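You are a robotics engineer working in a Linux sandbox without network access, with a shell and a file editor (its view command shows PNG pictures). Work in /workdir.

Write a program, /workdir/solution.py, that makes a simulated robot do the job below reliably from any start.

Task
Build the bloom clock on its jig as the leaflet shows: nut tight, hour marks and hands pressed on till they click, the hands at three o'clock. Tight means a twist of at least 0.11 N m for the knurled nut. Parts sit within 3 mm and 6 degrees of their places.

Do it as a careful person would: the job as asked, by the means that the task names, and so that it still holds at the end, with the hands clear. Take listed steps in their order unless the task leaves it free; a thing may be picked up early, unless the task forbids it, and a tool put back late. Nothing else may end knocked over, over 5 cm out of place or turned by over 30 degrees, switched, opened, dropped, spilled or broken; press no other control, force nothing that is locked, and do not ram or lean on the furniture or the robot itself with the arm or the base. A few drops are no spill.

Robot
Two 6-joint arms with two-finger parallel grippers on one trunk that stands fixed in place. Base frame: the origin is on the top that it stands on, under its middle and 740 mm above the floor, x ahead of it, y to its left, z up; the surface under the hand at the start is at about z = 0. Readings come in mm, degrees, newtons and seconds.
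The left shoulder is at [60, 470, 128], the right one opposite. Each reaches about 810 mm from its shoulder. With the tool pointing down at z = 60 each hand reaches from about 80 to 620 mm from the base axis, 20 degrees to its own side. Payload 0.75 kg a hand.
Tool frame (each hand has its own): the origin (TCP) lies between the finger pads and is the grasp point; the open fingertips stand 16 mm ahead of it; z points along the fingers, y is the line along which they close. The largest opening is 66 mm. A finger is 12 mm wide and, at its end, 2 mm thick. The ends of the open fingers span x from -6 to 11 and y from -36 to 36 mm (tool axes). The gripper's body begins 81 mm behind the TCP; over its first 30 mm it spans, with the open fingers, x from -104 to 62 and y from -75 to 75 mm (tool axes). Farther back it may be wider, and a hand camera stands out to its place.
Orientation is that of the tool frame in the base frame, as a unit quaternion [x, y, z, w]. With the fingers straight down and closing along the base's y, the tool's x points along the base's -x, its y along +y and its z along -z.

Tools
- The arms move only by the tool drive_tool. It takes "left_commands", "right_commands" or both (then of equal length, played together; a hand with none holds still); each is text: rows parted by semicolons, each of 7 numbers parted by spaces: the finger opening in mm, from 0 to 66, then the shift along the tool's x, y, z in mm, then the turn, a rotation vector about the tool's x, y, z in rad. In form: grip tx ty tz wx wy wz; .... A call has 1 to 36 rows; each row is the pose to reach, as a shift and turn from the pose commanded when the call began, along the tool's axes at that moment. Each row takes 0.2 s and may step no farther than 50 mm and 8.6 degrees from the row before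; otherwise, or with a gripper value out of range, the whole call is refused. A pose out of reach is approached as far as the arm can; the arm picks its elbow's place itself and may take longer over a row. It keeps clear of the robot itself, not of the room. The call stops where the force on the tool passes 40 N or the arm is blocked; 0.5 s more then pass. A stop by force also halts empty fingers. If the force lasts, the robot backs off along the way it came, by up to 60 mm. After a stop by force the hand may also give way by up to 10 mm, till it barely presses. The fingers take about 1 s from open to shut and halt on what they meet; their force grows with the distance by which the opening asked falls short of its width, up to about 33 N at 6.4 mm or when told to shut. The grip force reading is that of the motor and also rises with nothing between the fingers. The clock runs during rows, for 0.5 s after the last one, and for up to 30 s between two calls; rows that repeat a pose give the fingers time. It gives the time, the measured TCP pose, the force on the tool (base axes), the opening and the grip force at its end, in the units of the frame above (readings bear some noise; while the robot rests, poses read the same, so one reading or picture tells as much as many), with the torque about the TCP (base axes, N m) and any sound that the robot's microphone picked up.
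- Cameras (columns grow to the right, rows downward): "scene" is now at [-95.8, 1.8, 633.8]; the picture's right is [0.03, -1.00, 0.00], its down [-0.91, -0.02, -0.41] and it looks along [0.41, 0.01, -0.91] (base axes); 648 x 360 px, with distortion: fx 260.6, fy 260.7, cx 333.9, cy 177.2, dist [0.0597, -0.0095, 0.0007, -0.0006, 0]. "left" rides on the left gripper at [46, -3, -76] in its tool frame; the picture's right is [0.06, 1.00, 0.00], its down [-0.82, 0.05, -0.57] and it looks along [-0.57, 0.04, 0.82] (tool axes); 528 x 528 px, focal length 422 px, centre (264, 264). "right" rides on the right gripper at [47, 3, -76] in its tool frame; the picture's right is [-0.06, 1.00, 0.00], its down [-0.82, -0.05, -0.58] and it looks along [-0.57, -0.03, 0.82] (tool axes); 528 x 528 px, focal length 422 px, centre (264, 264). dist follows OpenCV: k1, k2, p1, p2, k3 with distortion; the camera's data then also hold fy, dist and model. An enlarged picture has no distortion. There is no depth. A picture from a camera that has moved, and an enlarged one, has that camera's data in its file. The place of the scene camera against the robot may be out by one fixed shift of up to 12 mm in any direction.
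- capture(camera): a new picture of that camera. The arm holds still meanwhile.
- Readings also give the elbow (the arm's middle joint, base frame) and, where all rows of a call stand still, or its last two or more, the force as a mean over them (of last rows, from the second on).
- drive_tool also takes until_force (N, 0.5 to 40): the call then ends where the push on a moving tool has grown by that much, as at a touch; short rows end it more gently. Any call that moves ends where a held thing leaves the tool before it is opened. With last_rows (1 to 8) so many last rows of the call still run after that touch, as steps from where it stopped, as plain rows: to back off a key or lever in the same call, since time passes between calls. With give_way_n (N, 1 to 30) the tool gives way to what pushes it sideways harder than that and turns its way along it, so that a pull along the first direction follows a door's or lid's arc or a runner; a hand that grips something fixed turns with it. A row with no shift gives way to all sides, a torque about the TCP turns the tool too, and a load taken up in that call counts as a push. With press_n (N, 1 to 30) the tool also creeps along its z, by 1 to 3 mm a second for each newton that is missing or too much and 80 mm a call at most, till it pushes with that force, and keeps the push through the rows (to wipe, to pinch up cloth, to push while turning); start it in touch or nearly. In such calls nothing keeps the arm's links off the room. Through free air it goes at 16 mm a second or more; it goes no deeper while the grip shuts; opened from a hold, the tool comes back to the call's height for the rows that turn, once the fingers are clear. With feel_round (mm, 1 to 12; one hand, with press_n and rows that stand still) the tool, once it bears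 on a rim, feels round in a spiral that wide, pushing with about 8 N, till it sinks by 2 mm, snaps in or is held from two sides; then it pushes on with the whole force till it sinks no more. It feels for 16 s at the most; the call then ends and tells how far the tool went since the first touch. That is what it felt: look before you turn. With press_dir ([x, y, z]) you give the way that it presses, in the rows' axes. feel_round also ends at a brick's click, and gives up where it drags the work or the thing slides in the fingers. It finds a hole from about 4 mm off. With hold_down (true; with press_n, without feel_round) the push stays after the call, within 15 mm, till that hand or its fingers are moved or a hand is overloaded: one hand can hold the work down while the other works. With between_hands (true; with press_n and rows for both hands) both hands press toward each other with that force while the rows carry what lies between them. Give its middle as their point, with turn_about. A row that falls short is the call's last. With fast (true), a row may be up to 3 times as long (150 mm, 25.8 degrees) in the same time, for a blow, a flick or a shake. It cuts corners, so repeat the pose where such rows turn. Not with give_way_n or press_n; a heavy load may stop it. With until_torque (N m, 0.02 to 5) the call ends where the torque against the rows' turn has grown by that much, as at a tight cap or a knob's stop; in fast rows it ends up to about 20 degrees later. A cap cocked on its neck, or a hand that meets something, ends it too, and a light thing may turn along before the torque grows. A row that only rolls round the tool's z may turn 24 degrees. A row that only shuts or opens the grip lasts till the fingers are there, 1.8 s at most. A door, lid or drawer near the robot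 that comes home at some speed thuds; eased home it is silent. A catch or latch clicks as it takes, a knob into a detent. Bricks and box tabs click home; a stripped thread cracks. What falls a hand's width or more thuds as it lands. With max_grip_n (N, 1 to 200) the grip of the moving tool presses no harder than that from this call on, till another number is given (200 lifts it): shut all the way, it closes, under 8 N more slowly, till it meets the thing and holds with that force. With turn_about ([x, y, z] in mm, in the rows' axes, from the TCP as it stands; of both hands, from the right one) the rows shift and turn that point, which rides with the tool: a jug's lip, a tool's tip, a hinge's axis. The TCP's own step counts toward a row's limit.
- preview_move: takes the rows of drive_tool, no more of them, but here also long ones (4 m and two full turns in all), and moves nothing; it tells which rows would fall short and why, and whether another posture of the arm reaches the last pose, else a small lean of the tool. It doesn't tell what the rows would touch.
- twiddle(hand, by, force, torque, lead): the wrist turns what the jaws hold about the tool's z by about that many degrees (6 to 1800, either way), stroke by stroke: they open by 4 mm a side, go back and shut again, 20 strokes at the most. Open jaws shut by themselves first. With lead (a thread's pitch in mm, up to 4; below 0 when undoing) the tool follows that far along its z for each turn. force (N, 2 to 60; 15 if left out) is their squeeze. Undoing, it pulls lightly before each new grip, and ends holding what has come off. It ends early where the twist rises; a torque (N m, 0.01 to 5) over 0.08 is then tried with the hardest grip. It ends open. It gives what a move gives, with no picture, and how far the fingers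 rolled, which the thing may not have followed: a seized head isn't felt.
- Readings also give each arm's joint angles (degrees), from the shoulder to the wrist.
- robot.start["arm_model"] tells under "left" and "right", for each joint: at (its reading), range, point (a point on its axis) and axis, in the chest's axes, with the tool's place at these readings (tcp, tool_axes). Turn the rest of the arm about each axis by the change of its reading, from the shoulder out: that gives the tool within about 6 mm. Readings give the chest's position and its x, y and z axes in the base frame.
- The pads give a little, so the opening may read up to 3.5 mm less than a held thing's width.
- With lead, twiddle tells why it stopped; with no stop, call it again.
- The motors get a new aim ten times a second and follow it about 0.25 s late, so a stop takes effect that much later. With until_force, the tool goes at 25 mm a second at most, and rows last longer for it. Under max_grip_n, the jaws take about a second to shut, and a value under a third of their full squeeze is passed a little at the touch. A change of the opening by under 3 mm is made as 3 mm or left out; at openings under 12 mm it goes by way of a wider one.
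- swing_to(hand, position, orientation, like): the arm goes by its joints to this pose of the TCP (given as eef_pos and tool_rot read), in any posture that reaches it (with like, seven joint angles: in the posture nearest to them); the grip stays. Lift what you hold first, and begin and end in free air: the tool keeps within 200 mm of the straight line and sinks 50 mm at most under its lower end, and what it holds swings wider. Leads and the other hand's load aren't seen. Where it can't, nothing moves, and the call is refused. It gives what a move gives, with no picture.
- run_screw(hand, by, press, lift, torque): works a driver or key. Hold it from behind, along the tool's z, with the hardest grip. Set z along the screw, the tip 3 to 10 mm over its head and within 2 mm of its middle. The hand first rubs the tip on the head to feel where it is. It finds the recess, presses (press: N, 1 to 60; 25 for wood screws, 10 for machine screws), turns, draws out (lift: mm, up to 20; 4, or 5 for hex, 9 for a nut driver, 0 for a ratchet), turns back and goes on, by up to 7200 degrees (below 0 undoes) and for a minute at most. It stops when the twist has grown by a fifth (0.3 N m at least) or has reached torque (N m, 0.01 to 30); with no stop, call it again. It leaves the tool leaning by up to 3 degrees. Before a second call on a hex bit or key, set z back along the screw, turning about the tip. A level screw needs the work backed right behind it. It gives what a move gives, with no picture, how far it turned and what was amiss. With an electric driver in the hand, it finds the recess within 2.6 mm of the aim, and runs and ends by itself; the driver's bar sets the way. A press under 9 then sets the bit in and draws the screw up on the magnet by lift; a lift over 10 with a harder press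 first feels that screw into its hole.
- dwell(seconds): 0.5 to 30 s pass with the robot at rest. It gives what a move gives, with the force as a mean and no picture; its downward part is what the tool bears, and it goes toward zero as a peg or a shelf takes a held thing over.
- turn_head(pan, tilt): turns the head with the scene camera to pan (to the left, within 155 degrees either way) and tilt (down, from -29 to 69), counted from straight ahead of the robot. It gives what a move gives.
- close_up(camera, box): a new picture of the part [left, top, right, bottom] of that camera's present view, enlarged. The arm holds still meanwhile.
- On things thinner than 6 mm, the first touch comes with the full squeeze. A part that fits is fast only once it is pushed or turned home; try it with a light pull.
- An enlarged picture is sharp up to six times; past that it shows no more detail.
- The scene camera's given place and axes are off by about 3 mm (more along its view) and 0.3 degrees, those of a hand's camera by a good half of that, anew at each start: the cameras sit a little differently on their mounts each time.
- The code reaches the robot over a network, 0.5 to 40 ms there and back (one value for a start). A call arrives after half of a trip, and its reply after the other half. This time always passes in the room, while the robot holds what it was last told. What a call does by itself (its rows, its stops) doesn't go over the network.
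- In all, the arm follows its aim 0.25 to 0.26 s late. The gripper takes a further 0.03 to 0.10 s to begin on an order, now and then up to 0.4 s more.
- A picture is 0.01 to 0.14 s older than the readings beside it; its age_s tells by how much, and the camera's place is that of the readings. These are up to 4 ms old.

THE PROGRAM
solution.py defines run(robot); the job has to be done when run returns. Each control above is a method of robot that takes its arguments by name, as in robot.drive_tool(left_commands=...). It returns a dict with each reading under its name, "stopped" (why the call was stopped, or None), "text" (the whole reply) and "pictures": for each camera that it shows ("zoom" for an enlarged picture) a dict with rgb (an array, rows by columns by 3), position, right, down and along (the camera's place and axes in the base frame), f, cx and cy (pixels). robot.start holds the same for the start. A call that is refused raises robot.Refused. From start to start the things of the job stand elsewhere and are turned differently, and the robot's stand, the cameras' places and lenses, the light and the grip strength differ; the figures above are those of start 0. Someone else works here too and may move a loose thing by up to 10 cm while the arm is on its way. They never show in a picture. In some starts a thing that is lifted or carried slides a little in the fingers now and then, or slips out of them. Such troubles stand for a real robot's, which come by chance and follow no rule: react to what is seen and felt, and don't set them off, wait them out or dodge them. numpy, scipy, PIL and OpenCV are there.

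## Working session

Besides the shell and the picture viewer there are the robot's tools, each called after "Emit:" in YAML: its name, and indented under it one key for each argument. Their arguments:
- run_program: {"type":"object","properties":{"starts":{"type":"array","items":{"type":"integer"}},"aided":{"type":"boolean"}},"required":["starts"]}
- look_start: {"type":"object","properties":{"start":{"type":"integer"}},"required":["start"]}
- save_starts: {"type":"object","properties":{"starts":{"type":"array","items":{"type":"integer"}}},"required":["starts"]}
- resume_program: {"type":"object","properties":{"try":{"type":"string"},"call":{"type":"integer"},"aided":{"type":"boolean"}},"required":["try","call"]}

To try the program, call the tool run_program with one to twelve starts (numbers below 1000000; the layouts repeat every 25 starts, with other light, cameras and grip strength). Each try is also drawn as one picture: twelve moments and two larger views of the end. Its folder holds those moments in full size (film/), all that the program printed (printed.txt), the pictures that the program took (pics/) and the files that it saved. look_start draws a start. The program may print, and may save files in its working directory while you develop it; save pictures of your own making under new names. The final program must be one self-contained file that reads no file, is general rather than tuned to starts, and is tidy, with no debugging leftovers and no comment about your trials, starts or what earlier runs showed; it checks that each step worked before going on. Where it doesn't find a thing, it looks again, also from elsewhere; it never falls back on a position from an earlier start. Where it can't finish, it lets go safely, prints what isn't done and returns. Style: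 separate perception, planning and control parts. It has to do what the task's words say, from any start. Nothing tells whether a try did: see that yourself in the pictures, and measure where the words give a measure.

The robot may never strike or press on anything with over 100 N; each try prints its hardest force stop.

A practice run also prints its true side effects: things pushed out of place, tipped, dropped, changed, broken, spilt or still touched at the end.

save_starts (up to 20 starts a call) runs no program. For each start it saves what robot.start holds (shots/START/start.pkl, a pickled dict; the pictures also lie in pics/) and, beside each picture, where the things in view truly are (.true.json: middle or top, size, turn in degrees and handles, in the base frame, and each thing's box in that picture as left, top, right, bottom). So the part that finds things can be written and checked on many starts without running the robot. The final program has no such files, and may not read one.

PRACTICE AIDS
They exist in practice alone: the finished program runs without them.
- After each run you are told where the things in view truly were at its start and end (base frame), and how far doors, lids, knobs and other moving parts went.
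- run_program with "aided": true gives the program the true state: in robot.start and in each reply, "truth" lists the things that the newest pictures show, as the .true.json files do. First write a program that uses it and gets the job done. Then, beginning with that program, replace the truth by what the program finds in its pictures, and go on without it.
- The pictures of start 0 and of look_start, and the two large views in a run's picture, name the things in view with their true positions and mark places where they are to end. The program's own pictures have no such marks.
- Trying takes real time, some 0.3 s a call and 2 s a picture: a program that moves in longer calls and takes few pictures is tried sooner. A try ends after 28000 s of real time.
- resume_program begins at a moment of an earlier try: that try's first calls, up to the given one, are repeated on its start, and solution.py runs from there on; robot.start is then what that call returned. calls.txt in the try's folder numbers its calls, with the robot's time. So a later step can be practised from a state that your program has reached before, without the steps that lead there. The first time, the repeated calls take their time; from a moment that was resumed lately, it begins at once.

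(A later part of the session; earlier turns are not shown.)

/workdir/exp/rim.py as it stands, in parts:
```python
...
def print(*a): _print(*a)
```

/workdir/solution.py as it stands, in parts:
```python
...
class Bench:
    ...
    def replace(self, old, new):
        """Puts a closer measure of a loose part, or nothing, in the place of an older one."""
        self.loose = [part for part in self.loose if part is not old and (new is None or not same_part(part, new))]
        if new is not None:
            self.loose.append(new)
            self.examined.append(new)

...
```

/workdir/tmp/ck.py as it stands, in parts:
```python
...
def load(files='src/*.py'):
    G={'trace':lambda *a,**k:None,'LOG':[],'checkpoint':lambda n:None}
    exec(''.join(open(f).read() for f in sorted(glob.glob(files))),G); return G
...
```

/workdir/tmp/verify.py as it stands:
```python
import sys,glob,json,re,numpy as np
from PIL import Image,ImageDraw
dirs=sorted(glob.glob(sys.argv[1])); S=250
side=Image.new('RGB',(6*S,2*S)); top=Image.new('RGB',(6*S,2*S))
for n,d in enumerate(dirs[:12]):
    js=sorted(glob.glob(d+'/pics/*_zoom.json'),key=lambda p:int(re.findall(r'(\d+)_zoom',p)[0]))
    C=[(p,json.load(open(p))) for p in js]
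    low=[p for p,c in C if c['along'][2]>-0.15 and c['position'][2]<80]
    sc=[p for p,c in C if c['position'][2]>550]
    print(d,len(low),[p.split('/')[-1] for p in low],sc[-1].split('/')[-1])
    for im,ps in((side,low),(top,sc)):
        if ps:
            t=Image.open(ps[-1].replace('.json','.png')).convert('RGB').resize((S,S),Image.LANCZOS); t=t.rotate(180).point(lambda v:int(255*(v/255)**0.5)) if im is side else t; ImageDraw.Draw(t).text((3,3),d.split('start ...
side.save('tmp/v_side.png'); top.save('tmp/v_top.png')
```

```bash
cd /workdir
python3 - <<'EOF'
s=open('tmp/verify.py').read()
s=s.replace("low=[p for p,c in C if c['along'][2]>-0.15 and c['position'][2]<80]","""def aimed(c):
        e=np.array(c['position']); a=np.array(c['along'])+(360-c['cx'])*0*np.array(c['right'])
        im=Image.open(c['p'].replace('.json','.png')); r=np.array(c['along'])+(im.size[0]/2-c['cx'])/c['f']*np.array(c['right'])+(im.size[1]/2-c['cy'])/c['f']*np.array(c['down']); r/=np.linalg.norm(r)
        return abs(r[2])<0.2 and e[2]<110 and min(np.linalg.norm(e+t*r-[333,-85,52]) for t in range(200,300,10))<45
    low=[p for p,c in C if aimed(dict(c,p=p))]""")
open('tmp/verify.py','w').write(s)
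EOF
python3 tmp/verify.py 'runs/094_*' | cut -c1-120; python3 - <<'EOF'
from PIL import Image
a,b=Image.open('/workdir/tmp/v_top.png'),Image.open('/workdir/tmp/v_side.png'); im=Image.new('RGB',(1500,1000)); im.paste(a,(0,0)); im.paste(b,(0,500)); im.save('/workdir/tmp/a.png')
EOF
sed -n '/def measure_held/,/^$/p' src/q_hand.py; sed -n 92,104p src/q_hand.py; awk '$1>=95 && $1<=150' runs/094_start202/calls.txt | awk '{printf "%s:%s:%s ",$1,$2,substr($4,1,5)}'
```

```text
runs/094_start200 1 ['436_zoom.json'] 1106_zoom.json
runs/094_start202 1 ['438_zoom.json'] 1082_zoom.json
runs/094_start203 1 ['419_zoom.json'] 1059_zoom.json
runs/094_start205 1 ['412_zoom.json'] 1011_zoom.json
runs/094_start206 1 ['400_zoom.json'] 987_zoom.json
runs/094_start208 2 ['433_zoom.json', '495_zoom.json'] 1106_zoom.json
runs/094_start209 1 ['423_zoom.json'] 1031_zoom.json
runs/094_start211 0 [] 1056_zoom.json
runs/094_start213 2 ['401_zoom.json', '469_zoom.json'] 1219_zoom.json
runs/094_start214 1 ['443_zoom.json'] 1057_zoom.json
runs/094_start217 1 ['389_zoom.json'] 1022_zoom.json
runs/094_start220 1 ['433_zoom.json'] 1056_zoom.json
    def measure_held(self):
        """Finds out how the part lies between the fingers; tells whether that is about as was thought."""
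        part = self.part
        if not -4.5 < self.arm.opening - width_of(self.held) < 2:
            raise Trouble(f"the {part.kind} is not between the fingers")
        view = self.view_of(part, 8)
        seen = measure_in_fingers(view, part, self.arm.tool[:3, 1])
        trace("held", view, seen, part=part)
        if seen is None:
            raise Trouble(f"the {part.kind} has slipped")
        self.hold(seen)
        change = inverse(part.frame) @ self.part.frame
        return np.linalg.norm(change[:3, 3]) < 2 and turn_size(change) < 4

        seen = measure_again(view, part)
        trace("hover", view, seen, part=part, lean=angle_between(arm.tool[:3, 2], -UP), pitch=angle_between(grasp.tool[:3, 2], -UP))
        self.bench.replace(part, None)
        if seen is None:
            raise Trouble(f"the {part.kind} is no longer where it was")
        tool = seen.frame @ grasp.tool
        arm.slide(backed(tool, 3))
        arm.settle(FINGERTIPS, apply(tool, FINGERTIPS), 0.45, (-0.7, 0.7), tool[:3, 2])
        self.hold(seen)
        arm.set_grip(0, GRIPS[part.kind].squeeze)
        trace("gripped", None, None, opening=arm.opening, off=apply(inverse(tool) @ arm.tool, FINGERTIPS) - FINGERTIPS)
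        arm.slide(lifted(arm.base, arm.tool))
        return True
95:106.5:close 96:106.5:close 97:112.0:drive 98:112.1:close 99:116.7:drive 100:116.7:close 101:118.9:drive 102:120.0:drive 103:121.2:drive 104:122.3:drive 105:123.4:drive 106:124.5:drive 107:125.7:drive 108:126.8:drive 109:128.9:drive 110:131.8:drive 111:132.5:swing 112:134.8:drive 113:136.2:drive 114:140.1:drive 115:140.2:captu 116:140.2:close 117:140.2:close 118:140.2:close 119:140.3:close 120:140.3:close 121:140.3:close 122:140.3:close 123:140.4:close 124:140.4:close 125:140.4:close 126:140.4:close 127:140.5:close 128:140.5:close 129:140.5:close 130:145.6:drive 131:145.7:close 132:149.2:drive 133:149.2:close 134:151.4:drive 135:152.5:drive 136:153.6:drive 137:154.7:drive 138:155.9:drive 139:157.0:drive 140:159.1:drive 141:159.1:close 142:168.3:drive 143:168.3:close 144:175.7:drive 145:176.8:drive 146:177.9:drive 147:179.0:drive 148:180.2:drive 149:181.3:drive 150:182.4:drive 
```

View /workdir/tmp/a.png

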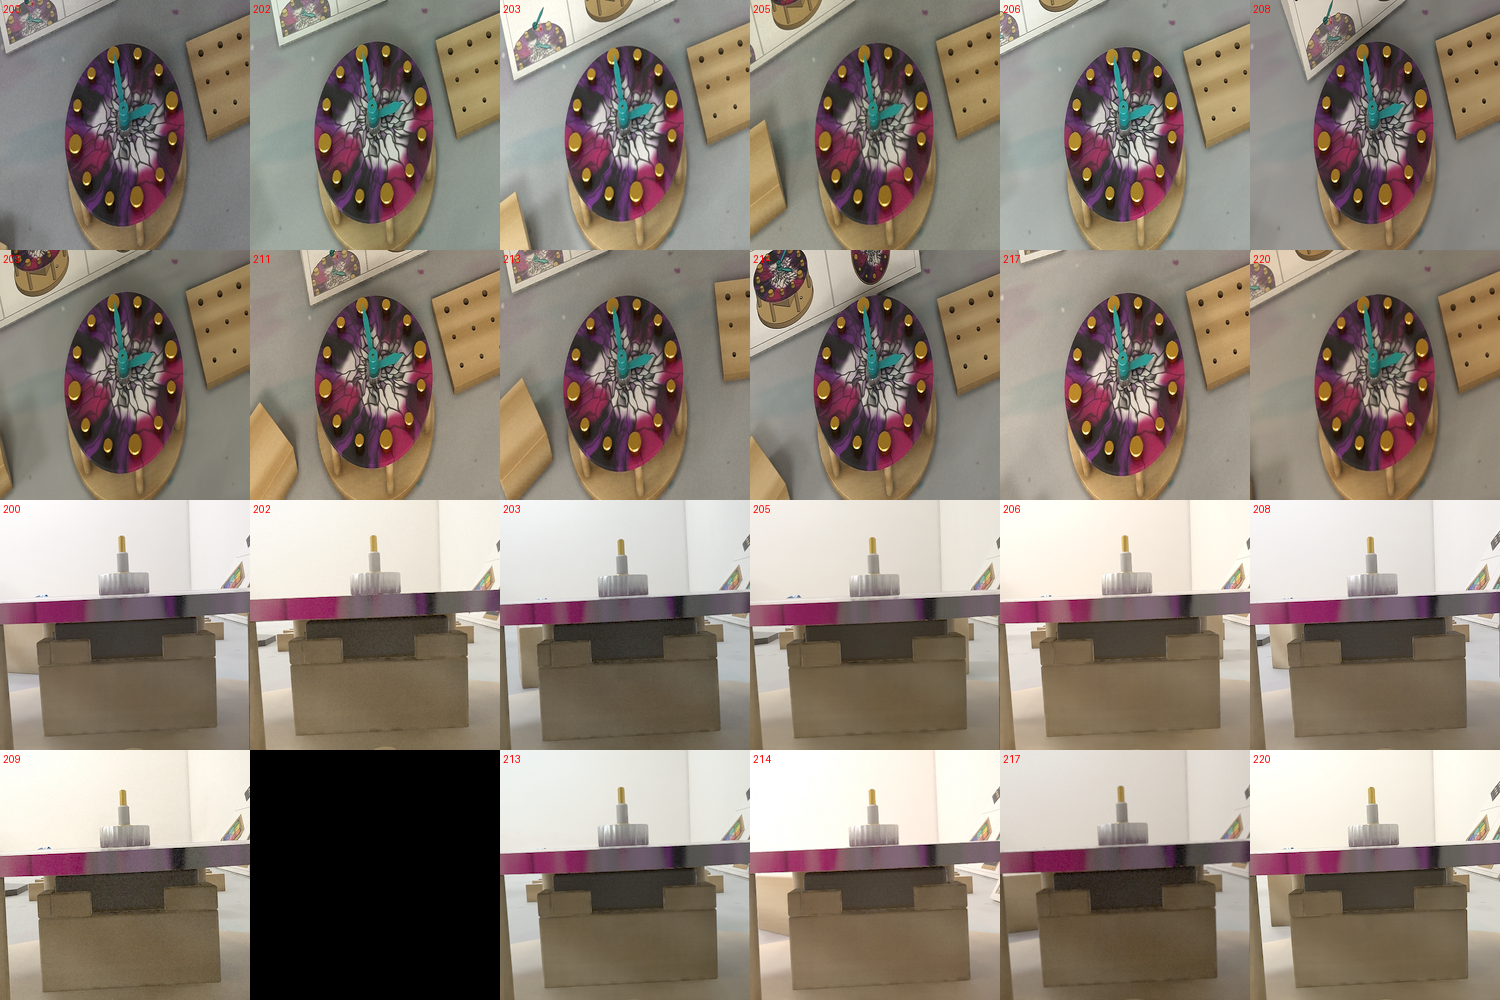

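```bash
cd /workdir; python3 - <<'EOF'
from PIL import Image,ImageDraw
import glob,json,re,numpy as np
d='runs/094_start211/pics/'
js=sorted(glob.glob(d+'*_zoom.json'),key=lambda p:int(re.findall(r'(\d+)_zoom',p)[0]))
L=[]
for p in js:
    c=json.load(open(p)); k=int(re.findall(r'(\d+)_zoom',p)[0])
    if c['position'][2]<125 and 330<k<520: print(k,c['position'],c['along'],c['f']); L.append((p,c))
L=sorted(L,key=lambda x:-x[1]['along'][2])[:3]
S=260; im=Image.new('RGB',(3*S,S))
for n,(p,c) in enumerate(L):
    t=Image.open(p.replace('.json','.png')).convert('RGB').resize((S,S)).rotate(180).point(lambda v:int(255*(v/255)**0.5)); ImageDraw.Draw(t).text((3,3),p[-14:],fill=(255,0,0)); im.paste(t,(n*S,0))
im.save('tmp/a.png')
EOF
```

```text
386 [137.1, -118.3, 66.0] [0.9759, -0.1132, -0.1866] 1097.6
388 [138.2, -120.4, 64.4] [0.9923, -0.116, -0.0443] 1103.1
391 [361.9, -342.0, 70.3] [0.0763, 0.992, -0.1007] 1092.3
```

View /workdir/tmp/a.png

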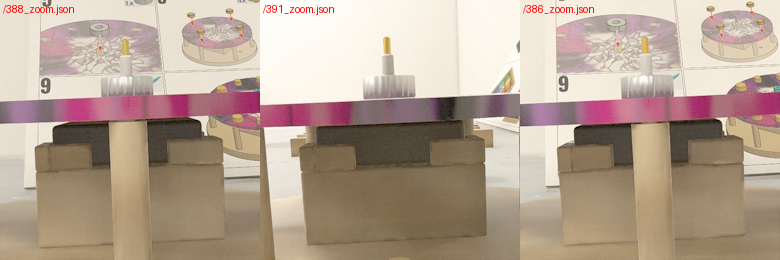

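```bash
cd /workdir; cmp solution.py tmp/final_094.py
```

```text
(no output)
```

Emit:
run_program:
  starts: [221,226,229,232,235,237,240,243,244,247,248,249]
  aided: false

```text
start 221: the program ran to its end; ended at 1262 s after 1034 calls; force stops 0; side effects: none; picture: runs/095_start221/film.png
truly, at the start (base frame, mm): clock movement middle [120.0, -124.0, 25.0], turned 122.0 degrees; rubber washer middle [353.0, -357.0, 23.0], turned -90.0 degrees; painted clock face middle [292.0, 134.0, 48.0], turned -90.0 degrees; knurled nut middle [122.0, -241.0, 5.0], turned 144.0 degrees; large hour mark middle [417.0, -198.0, 8.0], turned -1.0 degrees; small hour mark middle [317.0, -211.0, 14.0], turned -90.0 degrees; small hour mark middle [277.0, -280.0, 7.0], turned 43.0 degrees; large hour mark middle [261.0, -216.0, 7.0], turned 20.0 degrees; small hour mark middle [238.0, -369.0, 7.0], turned -99.0 degrees; small hour mark middle [317.0, -319.0, 14.0], turned -90.0 degrees; large hour mark middle [417.0, -144.0, 7.0], turned 117.0 degrees; small hour mark middle [324.0, -161.0, 7.0], turned -128.0 degrees; small hour mark middle [353.0, -247.0, 14.0], turned -90.0 degrees; large hour mark middle [389.0, -319.0, 14.0], turned -90.0 degrees; small hour mark middle [318.0, -282.0, 14.0], turned -137.0 degrees; hour hand middle [224.0, -317.0, 4.0], turned -146.0 degrees
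truly, at the end (base frame, mm): painted clock face middle [308.0, -60.0, 62.0], turned -91.0 degrees; knurled nut middle [308.0, -59.0, 69.0], turned 123.0 degrees; large hour mark middle [309.0, 14.0, 67.0], turned 68.0 degrees; small hour mark middle [243.0, -96.0, 67.0], turned -76.0 degrees; small hour mark middle [244.0, -22.0, 67.0], turned 102.0 degrees; large hour mark middle [234.0, -59.0, 67.0], turned 50.0 degrees; small hour mark middle [272.0, 5.0, 67.0], turned -83.0 degrees; small hour mark middle [371.0, -98.0, 67.0], turned -76.0 degrees; large hour mark middle [382.0, -61.0, 67.0], turned -168.0 degrees; small hour mark middle [346.0, 4.0, 67.0], turned -47.0 degrees; small hour mark middle [270.0, -124.0, 67.0], turned -61.0 degrees; large hour mark middle [307.0, -134.0, 67.0], turned -60.0 degrees; small hour mark middle [344.0, -125.0, 67.0], turned -123.0 degrees; small hour mark middle [372.0, -24.0, 67.0], turned 128.0 degrees; hour hand middle [307.0, -79.0, 79.0], turned -91.0 degrees; minute hand middle [337.0, -60.0, 87.0], turned -91.0 degrees
The clock is built.

start 226: the program ran to its end; ended at 1247 s after 1023 calls; force stops 0; side effects: none; picture: runs/095_start226/film.png
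truly, at the start (base frame, mm): clock movement middle [36.0, -197.0, 25.0], turned -160.0 degrees; rubber washer middle [353.0, -357.0, 23.0], turned -90.0 degrees; painted clock face middle [205.0, 142.0, 48.0], turned -56.0 degrees; knurled nut middle [173.0, -243.0, 5.0], turned 27.0 degrees; large hour mark middle [447.0, -119.0, 7.0], turned -62.0 degrees; small hour mark middle [262.0, -184.0, 7.0], turned -146.0 degrees; small hour mark middle [317.0, -247.0, 14.0], turned -90.0 degrees; large hour mark middle [445.0, -179.0, 7.0], turned -120.0 degrees; small hour mark middle [317.0, -283.0, 14.0], turned -90.0 degrees; small hour mark middle [317.0, -319.0, 14.0], turned -90.0 degrees; large hour mark middle [460.0, -295.0, 7.0], turned 121.0 degrees; small hour mark middle [455.0, -256.0, 7.0], turned 30.0 degrees; large hour mark middle [562.0, -337.0, 7.0], turned -180.0 degrees; small hour mark middle [353.0, -283.0, 14.0], turned -90.0 degrees; small hour mark middle [463.0, -350.0, 7.0], turned 152.0 degrees; hour hand middle [84.0, -278.0, 4.0], turned -109.0 degrees
truly, at the end (base frame, mm): painted clock face middle [308.0, -61.0, 62.0], turned -90.0 degrees; knurled nut middle [307.0, -61.0, 69.0], turned 25.0 degrees; large hour mark middle [308.0, 13.0, 67.0], turned -63.0 degrees; small hour mark middle [271.0, 3.0, 67.0], turned 164.0 degrees; small hour mark middle [372.0, -98.0, 67.0], turned -93.0 degrees; large hour mark middle [382.0, -61.0, 67.0], turned -91.0 degrees; small hour mark middle [345.0, -125.0, 67.0], turned -76.0 degrees; small hour mark middle [271.0, -125.0, 67.0], turned -60.0 degrees; large hour mark middle [234.0, -61.0, 67.0], turned 166.0 degrees; small hour mark middle [372.0, -24.0, 67.0], turned -13.0 degrees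; small hour mark middle [345.0, 3.0, 67.0], turned 103.0 degrees; large hour mark middle [308.0, -135.0, 67.0], turned -15.0 degrees; small hour mark middle [244.0, -98.0, 67.0], turned -62.0 degrees; small hour mark middle [244.0, -24.0, 67.0], turned -150.0 degrees; hour hand middle [307.0, -81.0, 79.0], turned -90.0 degrees; minute hand middle [337.0, -61.0, 87.0], turned -90.0 degrees
The clock is built.

start 229: the program ran to its end; ended at 1182 s after 963 calls; force stops 0; side effects: none; picture: runs/095_start229/film.png
truly, at the start (base frame, mm): clock movement middle [434.0, -3.0, 25.0], turned -58.0 degrees; rubber washer middle [392.0, -377.0, 23.0], turned -99.0 degrees; painted clock face middle [362.0, 171.0, 48.0], turned -94.0 degrees; knurled nut middle [188.0, -179.0, 5.0], turned -18.0 degrees; large hour mark middle [417.0, -175.0, 7.0], turned -107.0 degrees; small hour mark middle [233.0, -129.0, 7.0], turned -157.0 degrees; small hour mark middle [313.0, -171.0, 6.0], turned 9.0 degrees; large hour mark middle [444.0, -274.0, 14.0], turned -99.0 degrees; small hour mark middle [273.0, -236.0, 7.0], turned 1.0 degrees; small hour mark middle [362.0, -334.0, 14.0], turned -99.0 degrees; large hour mark middle [438.0, -309.0, 14.0], turned -99.0 degrees; small hour mark middle [186.0, -115.0, 7.0], turned 118.0 degrees; small hour mark middle [408.0, -268.0, 14.0], turned -99.0 degrees; large hour mark middle [433.0, -345.0, 14.0], turned -99.0 degrees; small hour mark middle [301.0, -294.0, 7.0], turned -27.0 degrees; small hour mark middle [185.0, -218.0, 7.0], turned 64.0 degrees
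truly, at the end (base frame, mm): painted clock face middle [308.0, -60.0, 62.0], turned -90.0 degrees; knurled nut middle [308.0, -60.0, 69.0], turned -37.0 degrees; large hour mark middle [308.0, 14.0, 67.0], turned -92.0 degrees; small hour mark middle [345.0, 4.0, 67.0], turned -144.0 degrees; small hour mark middle [372.0, -23.0, 67.0], turned -139.0 degrees; large hour mark middle [234.0, -60.0, 67.0], turned -54.0 degrees; small hour mark middle [372.0, -97.0, 67.0], turned 14.0 degrees; small hour mark middle [271.0, -124.0, 67.0], turned -69.0 degrees; large hour mark middle [382.0, -60.0, 67.0], turned -55.0 degrees; small hour mark middle [271.0, 4.0, 67.0], turned 159.0 degrees; small hour mark middle [244.0, -23.0, 67.0], turned -55.0 degrees; large hour mark middle [308.0, -134.0, 67.0], turned -69.0 degrees; small hour mark middle [244.0, -97.0, 67.0], turned -17.0 degrees; small hour mark middle [345.0, -124.0, 67.0], turned 66.0 degrees; hour hand middle [308.0, -80.0, 79.0], turned -91.0 degrees; minute hand middle [338.0, -61.0, 87.0], turned -91.0 degrees
The clock is built.

start 232: the program ran to its end; ended at 1248 s after 996 calls; force stops 0; side effects: none; picture: runs/095_start232/film.png
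truly, at the start (base frame, mm): clock movement middle [488.0, -173.0, 25.0], turned -78.0 degrees; rubber washer middle [403.0, -407.0, 23.0], turned -90.0 degrees; painted clock face middle [346.0, 81.0, 48.0], turned -92.0 degrees; knurled nut middle [175.0, -279.0, 5.0], turned -37.0 degrees; large hour mark middle [506.0, -285.0, 7.0], turned -97.0 degrees; small hour mark middle [367.0, -261.0, 14.0], turned -90.0 degrees; small hour mark middle [295.0, -239.0, 7.0], turned 34.0 degrees; large hour mark middle [272.0, -196.0, 7.0], turned 148.0 degrees; small hour mark middle [318.0, -275.0, 7.0], turned -171.0 degrees; small hour mark middle [200.0, -427.0, 7.0], turned -81.0 degrees; large hour mark middle [468.0, -320.0, 8.0], turned 40.0 degrees; small hour mark middle [336.0, -213.0, 7.0], turned 109.0 degrees; small hour mark middle [403.0, -297.0, 14.0], turned -90.0 degrees; large hour mark middle [495.0, -359.0, 7.0], turned -16.0 degrees; small hour mark middle [251.0, -284.0, 7.0], turned 45.0 degrees; small hour mark middle [403.0, -369.0, 14.0], turned -90.0 degrees
truly, at the end (base frame, mm): painted clock face middle [359.0, -110.0, 62.0], turned -91.0 degrees; knurled nut middle [358.0, -110.0, 69.0], turned -56.0 degrees; large hour mark middle [358.0, -184.0, 67.0], turned -68.0 degrees; small hour mark middle [395.0, -175.0, 67.0], turned -75.0 degrees; small hour mark middle [424.0, -74.0, 67.0], turned -30.0 degrees; large hour mark middle [285.0, -109.0, 67.0], turned 161.0 degrees; small hour mark middle [397.0, -47.0, 67.0], turned 144.0 degrees; small hour mark middle [321.0, -174.0, 67.0], turned -52.0 degrees; large hour mark middle [360.0, -36.0, 67.0], turned 105.0 degrees; small hour mark middle [294.0, -146.0, 67.0], turned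 -86.0 degrees; small hour mark middle [422.0, -148.0, 67.0], turned -76.0 degrees; large hour mark middle [433.0, -112.0, 67.0], turned -154.0 degrees; small hour mark middle [323.0, -46.0, 67.0], turned 59.0 degrees; small hour mark middle [295.0, -72.0, 67.0], turned -47.0 degrees; hour hand middle [358.0, -130.0, 79.0], turned -90.0 degrees; minute hand middle [388.0, -110.0, 87.0], turned -90.0 degrees
large mark 1: the large mark is no longer where it was
The clock is built.

start 235: the program ran to its end; ended at 1227 s after 1009 calls; force stops 0; side effects: none; picture: runs/095_start235/film.png
truly, at the start (base frame, mm): clock movement middle [178.0, -248.0, 25.0], turned -34.0 degrees; rubber washer middle [403.0, -407.0, 23.0], turned -90.0 degrees; painted clock face middle [298.0, 102.0, 48.0], turned -93.0 degrees; knurled nut middle [264.0, -261.0, 5.0], turned -115.0 degrees; large hour mark middle [514.0, -82.0, 7.0], turned -7.0 degrees; small hour mark middle [312.0, -260.0, 7.0], turned 135.0 degrees; small hour mark middle [367.0, -297.0, 14.0], turned -90.0 degrees; large hour mark middle [524.0, -205.0, 7.0], turned -98.0 degrees; small hour mark middle [367.0, -333.0, 14.0], turned -90.0 degrees; small hour mark middle [367.0, -369.0, 14.0], turned -90.0 degrees; large hour mark middle [530.0, -284.0, 7.0], turned -140.0 degrees; small hour mark middle [485.0, -258.0, 7.0], turned -11.0 degrees; small hour mark middle [520.0, -161.0, 7.0], turned 117.0 degrees; large hour mark middle [439.0, -369.0, 14.0], turned -90.0 degrees; small hour mark middle [403.0, -333.0, 14.0], turned -90.0 degrees; small hour mark middle [300.0, -215.0, 7.0], turned 19.0 degrees
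truly, at the end (base frame, mm): painted clock face middle [357.0, -111.0, 62.0], turned -91.0 degrees; knurled nut middle [357.0, -111.0, 69.0], turned -130.0 degrees; large hour mark middle [431.0, -113.0, 67.0], turned -9.0 degrees; small hour mark middle [420.0, -150.0, 67.0], turned 134.0 degrees; small hour mark middle [393.0, -176.0, 67.0], turned -77.0 degrees; large hour mark middle [359.0, -37.0, 67.0], turned -69.0 degrees; small hour mark middle [292.0, -147.0, 67.0], turned -62.0 degrees; small hour mark middle [319.0, -174.0, 67.0], turned -62.0 degrees; large hour mark middle [355.0, -185.0, 67.0], turned -111.0 degrees; small hour mark middle [396.0, -48.0, 67.0], turned -133.0 degrees; small hour mark middle [322.0, -46.0, 67.0], turned 146.0 degrees; large hour mark middle [283.0, -109.0, 67.0], turned -46.0 degrees; small hour mark middle [294.0, -73.0, 67.0], turned -47.0 degrees; small hour mark middle [422.0, -76.0, 67.0], turned -12.0 degrees; hour hand middle [357.0, -131.0, 79.0], turned -91.0 degrees; minute hand middle [387.0, -111.0, 87.0], turned -91.0 degrees
The clock is built.

start 237: the program ran to its end; ended at 1325 s after 1049 calls; force stops 0; side effects: none; picture: runs/095_start237/film.png
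truly, at the start (base frame, mm): clock movement middle [103.0, -259.0, 25.0], turned 46.0 degrees; rubber washer middle [399.0, -366.0, 23.0], turned -91.0 degrees; painted clock face middle [342.0, 206.0, 48.0], turned -110.0 degrees; knurled nut middle [268.0, -253.0, 5.0], turned 82.0 degrees; large hour mark middle [454.0, -110.0, 7.0], turned 42.0 degrees; small hour mark middle [316.0, -203.0, 7.0], turned 13.0 degrees; small hour mark middle [365.0, -255.0, 14.0], turned -91.0 degrees; large hour mark middle [443.0, -166.0, 7.0], turned -73.0 degrees; small hour mark middle [364.0, -291.0, 14.0], turned -91.0 degrees; small hour mark middle [363.0, -327.0, 14.0], turned -91.0 degrees; large hour mark middle [506.0, -234.0, 7.0], turned 28.0 degrees; small hour mark middle [402.0, -220.0, 14.0], turned -91.0 degrees; small hour mark middle [401.0, -256.0, 14.0], turned -91.0 degrees; large hour mark middle [538.0, -318.0, 7.0], turned -58.0 degrees; small hour mark middle [484.0, -327.0, 7.0], turned -56.0 degrees; small hour mark middle [399.0, -328.0, 14.0], turned -91.0 degrees
truly, at the end (base frame, mm): painted clock face middle [358.0, -61.0, 62.0], turned -91.0 degrees; knurled nut middle [357.0, -61.0, 69.0], turned 91.0 degrees; large hour mark middle [357.0, -135.0, 67.0], turned -64.0 degrees; small hour mark middle [423.0, -25.0, 67.0], turned -35.0 degrees; small hour mark middle [293.0, -97.0, 67.0], turned -63.0 degrees; large hour mark middle [432.0, -62.0, 67.0], turned -104.0 degrees; small hour mark middle [294.0, -23.0, 67.0], turned -19.0 degrees; small hour mark middle [421.0, -99.0, 67.0], turned -123.0 degrees; large hour mark middle [359.0, 13.0, 67.0], turned 87.0 degrees; small hour mark middle [396.0, 2.0, 67.0], turned -18.0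 degrees; small hour mark middle [394.0, -126.0, 67.0], turned -78.0 degrees; large hour mark middle [284.0, -60.0, 67.0], turned -17.0 degrees; small hour mark middle [322.0, 3.0, 67.0], turned -15.0 degrees; small hour mark middle [320.0, -125.0, 67.0], turned -63.0 degrees; hour hand middle [357.0, -81.0, 79.0], turned -91.0 degrees; minute hand middle [387.0, -61.0, 87.0], turned -91.0 degrees
The clock is built.

start 240: the program ran to its end; ended at 1186 s after 959 calls; force stops 0; side effects: none; picture: runs/095_start240/film.png
truly, at the start (base frame, mm): clock movement middle [170.0, -348.0, 25.0], turned 155.0 degrees; rubber washer middle [353.0, -357.0, 23.0], turned -90.0 degrees; painted clock face middle [370.0, 182.0, 48.0], turned -119.0 degrees; knurled nut middle [223.0, -174.0, 5.0], turned -50.0 degrees; large hour mark middle [432.0, -138.0, 7.0], turned 24.0 degrees; small hour mark middle [285.0, -223.0, 6.0], turned 92.0 degrees; small hour mark middle [353.0, -247.0, 14.0], turned -19.0 degrees; large hour mark middle [389.0, -247.0, 14.0], turned -90.0 degrees; small hour mark middle [317.0, -283.0, 14.0], turned -90.0 degrees; small hour mark middle [317.0, -319.0, 14.0], turned -90.0 degrees; large hour mark middle [389.0, -283.0, 14.0], turned -90.0 degrees; small hour mark middle [353.0, -211.0, 14.0], turned -90.0 degrees; small hour mark middle [458.0, -182.0, 7.0], turned 152.0 degrees; large hour mark middle [367.0, -422.0, 7.0], turned -111.0 degrees; small hour mark middle [439.0, -241.0, 7.0], turned -35.0 degrees; small hour mark middle [444.0, -296.0, 7.0], turned 121.0 degrees
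truly, at the end (base frame, mm): painted clock face middle [308.0, -61.0, 62.0], turned -90.0 degrees; knurled nut middle [309.0, -60.0, 69.0], turned -56.0 degrees; large hour mark middle [309.0, 13.0, 67.0], turned 8.0 degrees; small hour mark middle [346.0, 3.0, 67.0], turned 17.0 degrees; small hour mark middle [345.0, -125.0, 67.0], turned -8.0 degrees; large hour mark middle [308.0, -135.0, 67.0], turned -74.0 degrees; small hour mark middle [272.0, 4.0, 67.0], turned -122.0 degrees; small hour mark middle [372.0, -24.0, 67.0], turned -2.0 degrees; large hour mark middle [234.0, -60.0, 67.0], turned -46.0 degrees; small hour mark middle [271.0, -125.0, 67.0], turned -77.0 degrees; small hour mark middle [372.0, -98.0, 67.0], turned 166.0 degrees; large hour mark middle [382.0, -61.0, 67.0], turned -6.0 degrees; small hour mark middle [244.0, -97.0, 67.0], turned -5.0 degrees; small hour mark middle [244.0, -23.0, 67.0], turned 165.0 degrees; hour hand middle [308.0, -80.0, 79.0], turned -90.0 degrees; minute hand middle [338.0, -60.0, 87.0], turned -90.0 degrees
The clock is built.

start 243: the program ran to its end; ended at 1268 s after 1025 calls; force stops 0; side effects: none; picture: runs/095_start243/film.png
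truly, at the start (base frame, mm): clock movement middle [232.0, -170.0, 25.0], turned 135.0 degrees; rubber washer middle [403.0, -357.0, 23.0], turned -90.0 degrees; painted clock face middle [272.0, 141.0, 48.0], turned -95.0 degrees; knurled nut middle [121.0, -159.0, 5.0], turned 19.0 degrees; large hour mark middle [460.0, -139.0, 7.0], turned -33.0 degrees; small hour mark middle [315.0, -218.0, 7.0], turned 24.0 degrees; large hour mark middle [502.0, -227.0, 7.0], turned 27.0 degrees; large hour mark middle [439.0, -283.0, 14.0], turned -90.0 degrees; small hour mark middle [439.0, -249.0, 14.0], turned -30.0 degrees; large hour mark middle [573.0, -236.0, 7.0], turned -101.0 degrees; small hour mark middle [403.0, -283.0, 14.0], turned -90.0 degrees; small hour mark middle [403.0, -319.0, 14.0], turned -90.0 degrees; hour hand middle [190.0, -353.0, 4.0], turned 14.0 degrees; minute hand middle [215.0, -442.0, 4.0], turned 177.0 degrees; oak frame strip middle [362.0, 463.0, 11.0], turned -179.0 degrees; oak frame strip middle [358.0, 515.0, 11.0], turned 0.0 degrees
truly, at the end (base frame, mm): clock movement middle [358.0, -61.0, 65.0], turned 90.0 degrees; painted clock face middle [357.0, -61.0, 62.0], turned -89.0 degrees; knurled nut middle [358.0, -61.0, 69.0], turned 10.0 degrees; large hour mark middle [431.0, -60.0, 67.0], turned -107.0 degrees; large hour mark middle [358.0, -135.0, 67.0], turned 13.0 degrees; large hour mark middle [283.0, -62.0, 67.0], turned -74.0 degrees; large hour mark middle [356.0, 13.0, 67.0], turned -130.0 degrees; hour hand middle [358.0, -81.0, 79.0], turned -89.0 degrees; minute hand middle [387.0, -60.0, 87.0], turned -89.0 degrees; oak frame strip middle [362.0, 359.0, 11.0], turned -180.0 degrees; oak frame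 strip middle [358.0, 411.0, 11.0], turned -1.0 degrees; oak frame strip middle [362.0, 463.0, 11.0], turned -179.0 degrees; pin holder middle [401.0, -283.0, 13.0], turned -90.0 degrees; oak frame strip middle [358.0, 515.0, 11.0], turned 0.0 degrees; face rest middle [272.0, 141.0, 23.0], turned -95.0 degrees; black mounting board middle [368.0, 690.0, 18.0], turned -90.0 degrees
small mark 5: the small mark is no longer where it was
The clock is built.

start 244: the program ran to its end; ended at 1420 s after 1175 calls; force stops 0; side effects: none; picture: runs/095_start244/film.png
truly, at the start (base frame, mm): clock movement middle [148.0, -87.0, 25.0], turned -32.0 degrees; rubber washer middle [353.0, -357.0, 23.0], turned -90.0 degrees; painted clock face middle [224.0, 201.0, 48.0], turned -112.0 degrees; knurled nut middle [169.0, -217.0, 5.0], turned -167.0 degrees; large hour mark middle [389.0, -211.0, 14.0], turned -90.0 degrees; large hour mark middle [389.0, -247.0, 14.0], turned -90.0 degrees; large hour mark middle [389.0, -283.0, 14.0], turned -90.0 degrees; large hour mark middle [441.0, -313.0, 7.0], turned -24.0 degrees; hour hand middle [297.0, -416.0, 4.0], turned -138.0 degrees; minute hand middle [206.0, -383.0, 4.0], turned 140.0 degrees; oak frame strip middle [312.0, 463.0, 11.0], turned -179.0 degrees; oak frame strip middle [308.0, 515.0, 11.0], turned 0.0 degrees; oak frame strip middle [308.0, 411.0, 11.0], turned -1.0 degrees; oak frame strip middle [312.0, 359.0, 11.0], turned 180.0 degrees; black mounting board middle [318.0, 690.0, 18.0], turned -90.0 degrees; leaflet middle [597.0, 690.0, 133.0], turned -90.0 degrees
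truly, at the end (base frame, mm): painted clock face middle [307.0, -61.0, 62.0], turned -90.0 degrees; knurled nut middle [307.0, -61.0, 69.0], turned -172.0 degrees; large hour mark middle [307.0, 13.0, 67.0], turned -61.0 degrees; small hour mark middle [270.0, -125.0, 67.0], turned -76.0 degrees; small hour mark middle [371.0, -24.0, 67.0], turned -65.0 degrees; large hour mark middle [307.0, -135.0, 67.0], turned -74.0 degrees; small hour mark middle [243.0, -98.0, 67.0], turned -61.0 degrees; small hour mark middle [371.0, -98.0, 67.0], turned 45.0 degrees; large hour mark middle [233.0, -61.0, 67.0], turned -45.0 degrees; small hour mark middle [270.0, 3.0, 67.0], turned -17.0 degrees; small hour mark middle [344.0, 4.0, 67.0], turned 167.0 degrees; large hour mark middle [381.0, -61.0, 67.0], turned -23.0 degrees; small hour mark middle [243.0, -24.0, 67.0], turned -59.0 degrees; small hour mark middle [344.0, -125.0, 67.0], turned 72.0 degrees; hour hand middle [307.0, -81.0, 79.0], turned -90.0 degrees; minute hand middle [337.0, -60.0, 87.0], turned -90.0 degrees
washer: an arm was stopped: stopped in row 12 (right hand): the held thing left the tool; the commanded pose is now the measured one
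washer: the washer does not go into its place
washer: the washer does not go into its place
The clock is built.

start 247: the program ran to its end; ended at 1184 s after 968 calls; force stops 0; side effects: none; picture: runs/095_start247/film.png
truly, at the start (base frame, mm): clock movement middle [127.0, -196.0, 25.0], turned -140.0 degrees; rubber washer middle [335.0, -376.0, 23.0], turned -90.0 degrees; painted clock face middle [390.0, 168.0, 48.0], turned -97.0 degrees; knurled nut middle [206.0, -165.0, 5.0], turned 142.0 degrees; large hour mark middle [416.0, -174.0, 7.0], turned -36.0 degrees; small hour mark middle [298.0, -230.0, 14.0], turned -90.0 degrees; small hour mark middle [298.0, -266.0, 14.0], turned -90.0 degrees; large hour mark middle [496.0, -122.0, 7.0], turned -117.0 degrees; small hour mark middle [298.0, -302.0, 14.0], turned -90.0 degrees; small hour mark middle [298.0, -338.0, 14.0], turned -90.0 degrees; large hour mark middle [370.0, -302.0, 14.0], turned -90.0 degrees; small hour mark middle [402.0, -117.0, 7.0], turned 143.0 degrees; large hour mark middle [547.0, -312.0, 7.0], turned -14.0 degrees; small hour mark middle [506.0, -215.0, 7.0], turned -93.0 degrees; small hour mark middle [471.0, -251.0, 7.0], turned -72.0 degrees; hour hand middle [98.0, -296.0, 4.0], turned -144.0 degrees
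truly, at the end (base frame, mm): painted clock face middle [309.0, -60.0, 62.0], turned -90.0 degrees; knurled nut middle [308.0, -60.0, 69.0], turned 127.0 degrees; large hour mark middle [383.0, -61.0, 67.0], turned -22.0 degrees; small hour mark middle [245.0, -23.0, 67.0], turned -77.0 degrees; small hour mark middle [272.0, 4.0, 67.0], turned -17.0 degrees; large hour mark middle [309.0, 14.0, 67.0], turned -104.0 degrees; small hour mark middle [373.0, -24.0, 67.0], turned -122.0 degrees; small hour mark middle [346.0, 3.0, 67.0], turned -119.0 degrees; large hour mark middle [308.0, -134.0, 67.0], turned -62.0 degrees; small hour mark middle [372.0, -98.0, 67.0], turned 97.0 degrees; small hour mark middle [345.0, -125.0, 67.0], turned -145.0 degrees; large hour mark middle [235.0, -60.0, 67.0], turned -16.0 degrees; small hour mark middle [244.0, -97.0, 67.0], turned -60.0 degrees; small hour mark middle [271.0, -124.0, 67.0], turned -44.0 degrees; hour hand middle [308.0, -80.0, 79.0], turned -90.0 degrees; minute hand middle [338.0, -60.0, 87.0], turned -91.0 degrees
The clock is built.

start 248: the program ran to its end; ended at 1215 s after 971 calls; force stops 0; side effects: none; picture: runs/095_start248/film.png
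truly, at the start (base frame, mm): clock movement middle [162.0, -142.0, 25.0], turned 5.0 degrees; rubber washer middle [408.0, -421.0, 23.0], turned -95.0 degrees; painted clock face middle [307.0, 114.0, 48.0], turned -99.0 degrees; knurled nut middle [279.0, -262.0, 5.0], turned 157.0 degrees; large hour mark middle [444.0, -214.0, 7.0], turned 172.0 degrees; small hour mark middle [283.0, -214.0, 7.0], turned -117.0 degrees; large hour mark middle [453.0, -314.0, 14.0], turned -95.0 degrees; small hour mark middle [247.0, -335.0, 7.0], turned 100.0 degrees; small hour mark middle [154.0, -302.0, 7.0], turned 71.0 degrees; large hour mark middle [450.0, -350.0, 14.0], turned -95.0 degrees; small hour mark middle [230.0, -125.0, 7.0], turned 33.0 degrees; small hour mark middle [237.0, -245.0, 7.0], turned -93.0 degrees; large hour mark middle [447.0, -386.0, 14.0], turned -95.0 degrees; small hour mark middle [222.0, -206.0, 7.0], turned 17.0 degrees; small hour mark middle [411.0, -383.0, 14.0], turned -95.0 degrees; hour hand middle [138.0, -360.0, 4.0], turned -25.0 degrees
truly, at the end (base frame, mm): painted clock face middle [358.0, -111.0, 62.0], turned -91.0 degrees; knurled nut middle [358.0, -110.0, 69.0], turned 146.0 degrees; large hour mark middle [360.0, -37.0, 67.0], turned -85.0 degrees; small hour mark middle [423.0, -75.0, 67.0], turned -153.0 degrees; small hour mark middle [322.0, -46.0, 67.0], turned -105.0 degrees; large hour mark middle [356.0, -185.0, 67.0], turned -81.0 degrees; small hour mark middle [320.0, -174.0, 67.0], turned 117.0 degrees; small hour mark middle [394.0, -176.0, 67.0], turned 54.0 degrees; large hour mark middle [432.0, -112.0, 67.0], turned -53.0 degrees; small hour mark middle [396.0, -47.0, 67.0], turned 50.0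 degrees; small hour mark middle [293.0, -146.0, 67.0], turned -83.0 degrees; large hour mark middle [284.0, -109.0, 67.0], turned -66.0 degrees; small hour mark middle [421.0, -149.0, 67.0], turned 3.0 degrees; small hour mark middle [295.0, -72.0, 67.0], turned -48.0 degrees; hour hand middle [358.0, -130.0, 79.0], turned -90.0 degrees; minute hand middle [387.0, -110.0, 87.0], turned -90.0 degrees
The clock is built.

start 249: the program ran to its end; ended at 1192 s after 969 calls; force stops 0; side effects: none; picture: runs/095_start249/film.png
truly, at the start (base frame, mm): clock movement middle [256.0, -379.0, 25.0], turned 157.0 degrees; rubber washer middle [403.0, -407.0, 23.0], turned -90.0 degrees; painted clock face middle [425.0, 76.0, 48.0], turned -109.0 degrees; knurled nut middle [251.0, -262.0, 5.0], turned -180.0 degrees; large hour mark middle [496.0, -266.0, 7.0], turned -151.0 degrees; small hour mark middle [216.0, -162.0, 7.0], turned -103.0 degrees; large hour mark middle [502.0, -210.0, 7.0], turned -11.0 degrees; small hour mark middle [367.0, -333.0, 14.0], turned -90.0 degrees; small hour mark middle [367.0, -369.0, 14.0], turned -90.0 degrees; large hour mark middle [541.0, -224.0, 7.0], turned -171.0 degrees; large hour mark middle [439.0, -369.0, 14.0], turned -90.0 degrees; small hour mark middle [403.0, -333.0, 14.0], turned -90.0 degrees; small hour mark middle [211.0, -313.0, 7.0], turned -98.0 degrees; hour hand middle [74.0, -306.0, 4.0], turned -176.0 degrees; minute hand middle [288.0, -466.0, 4.0], turned 138.0 degrees; oak frame strip middle [358.0, 465.0, 11.0], turned 0.0 degrees
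truly, at the end (base frame, mm): clock movement middle [358.0, -110.0, 65.0], turned 180.0 degrees; painted clock face middle [357.0, -110.0, 62.0], turned -90.0 degrees; knurled nut middle [358.0, -110.0, 69.0], turned 168.0 degrees; large hour mark middle [283.0, -110.0, 67.0], turned -122.0 degrees; small hour mark middle [293.0, -147.0, 67.0], turned -103.0 degrees; large hour mark middle [431.0, -111.0, 67.0], turned 4.0 degrees; small hour mark middle [320.0, -174.0, 67.0], turned -75.0 degrees; small hour mark middle [394.0, -174.0, 67.0], turned -61.0 degrees; large hour mark middle [358.0, -36.0, 67.0], turned -141.0 degrees; small hour mark middle [395.0, -46.0, 67.0], turned -4.0 degrees; large hour mark middle [356.0, -184.0, 67.0], turned -60.0 degrees; small hour mark middle [293.0, -73.0, 67.0], turned -46.0 degrees; small hour mark middle [321.0, -46.0, 67.0], turned -68.0 degrees; hour hand middle [358.0, -130.0, 79.0], turned -90.0 degrees; minute hand middle [387.0, -110.0, 87.0], turned -90.0 degrees; oak frame strip middle [358.0, 361.0, 11.0], turned -1.0 degrees
The clock is built.
```

```bash
cd /workdir; cmp solution.py tmp/final_094.py && cmp solution.py runs/095_start249/solution.py && echo same
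sed -i 's/<45$/<60/; s/range(200,300,10)/range(160,320,10)/' tmp/verify.py; python3 tmp/verify.py 'runs/095_*' | cut -c1-130; python3 - <<'EOF'
from PIL import Image,ImageDraw
import glob,json,re,numpy as np
a,b=Image.open('/workdir/tmp/v_top.png'),Image.open('/workdir/tmp/v_side.png'); im=Image.new('RGB',(1500,1000)); im.paste(a,(0,0)); im.paste(b,(0,500)); im.save('/workdir/tmp/a.png')
d='runs/095_start244/pics/'
js=sorted(glob.glob(d+'*_zoom.json'),key=lambda p:int(re.findall(r'(\d+)_zoom',p)[0]))
H=[(int(re.findall(r'(\d+)_zoom',p)[0]),p) for p in js if json.load(open(p))['position'][2]<500]
H=[h for h in H if 135<h[0]<400][:32]
S=160; im=Image.new('RGB',(8*S,4*S))
for n,(k,p) in enumerate(H):
    t=Image.open(p.replace('.json','.png')).convert('RGB').resize((S,S)); ImageDraw.Draw(t).text((3,3),str(k),fill=(255,255,0)); im.paste(t,(n%8*S,n//8*S))
im.save('tmp/b.png')
EOF
```

```text
same
runs/095_start221 1 ['402_zoom.json'] 1078_zoom.json
runs/095_start226 1 ['396_zoom.json'] 1062_zoom.json
runs/095_start229 1 ['402_zoom.json'] 1009_zoom.json
runs/095_start232 3 ['383_zoom.json', '385_zoom.json', '388_zoom.json'] 1036_zoom.json
runs/095_start235 3 ['397_zoom.json', '399_zoom.json', '403_zoom.json'] 1051_zoom.json
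runs/095_start237 2 ['433_zoom.json', '498_zoom.json'] 1097_zoom.json
runs/095_start240 1 ['419_zoom.json'] 1005_zoom.json
runs/095_start243 1 ['427_zoom.json'] 1064_zoom.json
runs/095_start244 1 ['594_zoom.json'] 1216_zoom.json
runs/095_start247 1 ['414_zoom.json'] 1014_zoom.json
runs/095_start248 3 ['377_zoom.json', '379_zoom.json', '383_zoom.json'] 1015_zoom.json
runs/095_start249 3 ['392_zoom.json', '394_zoom.json', '396_zoom.json'] 1009_zoom.json
```

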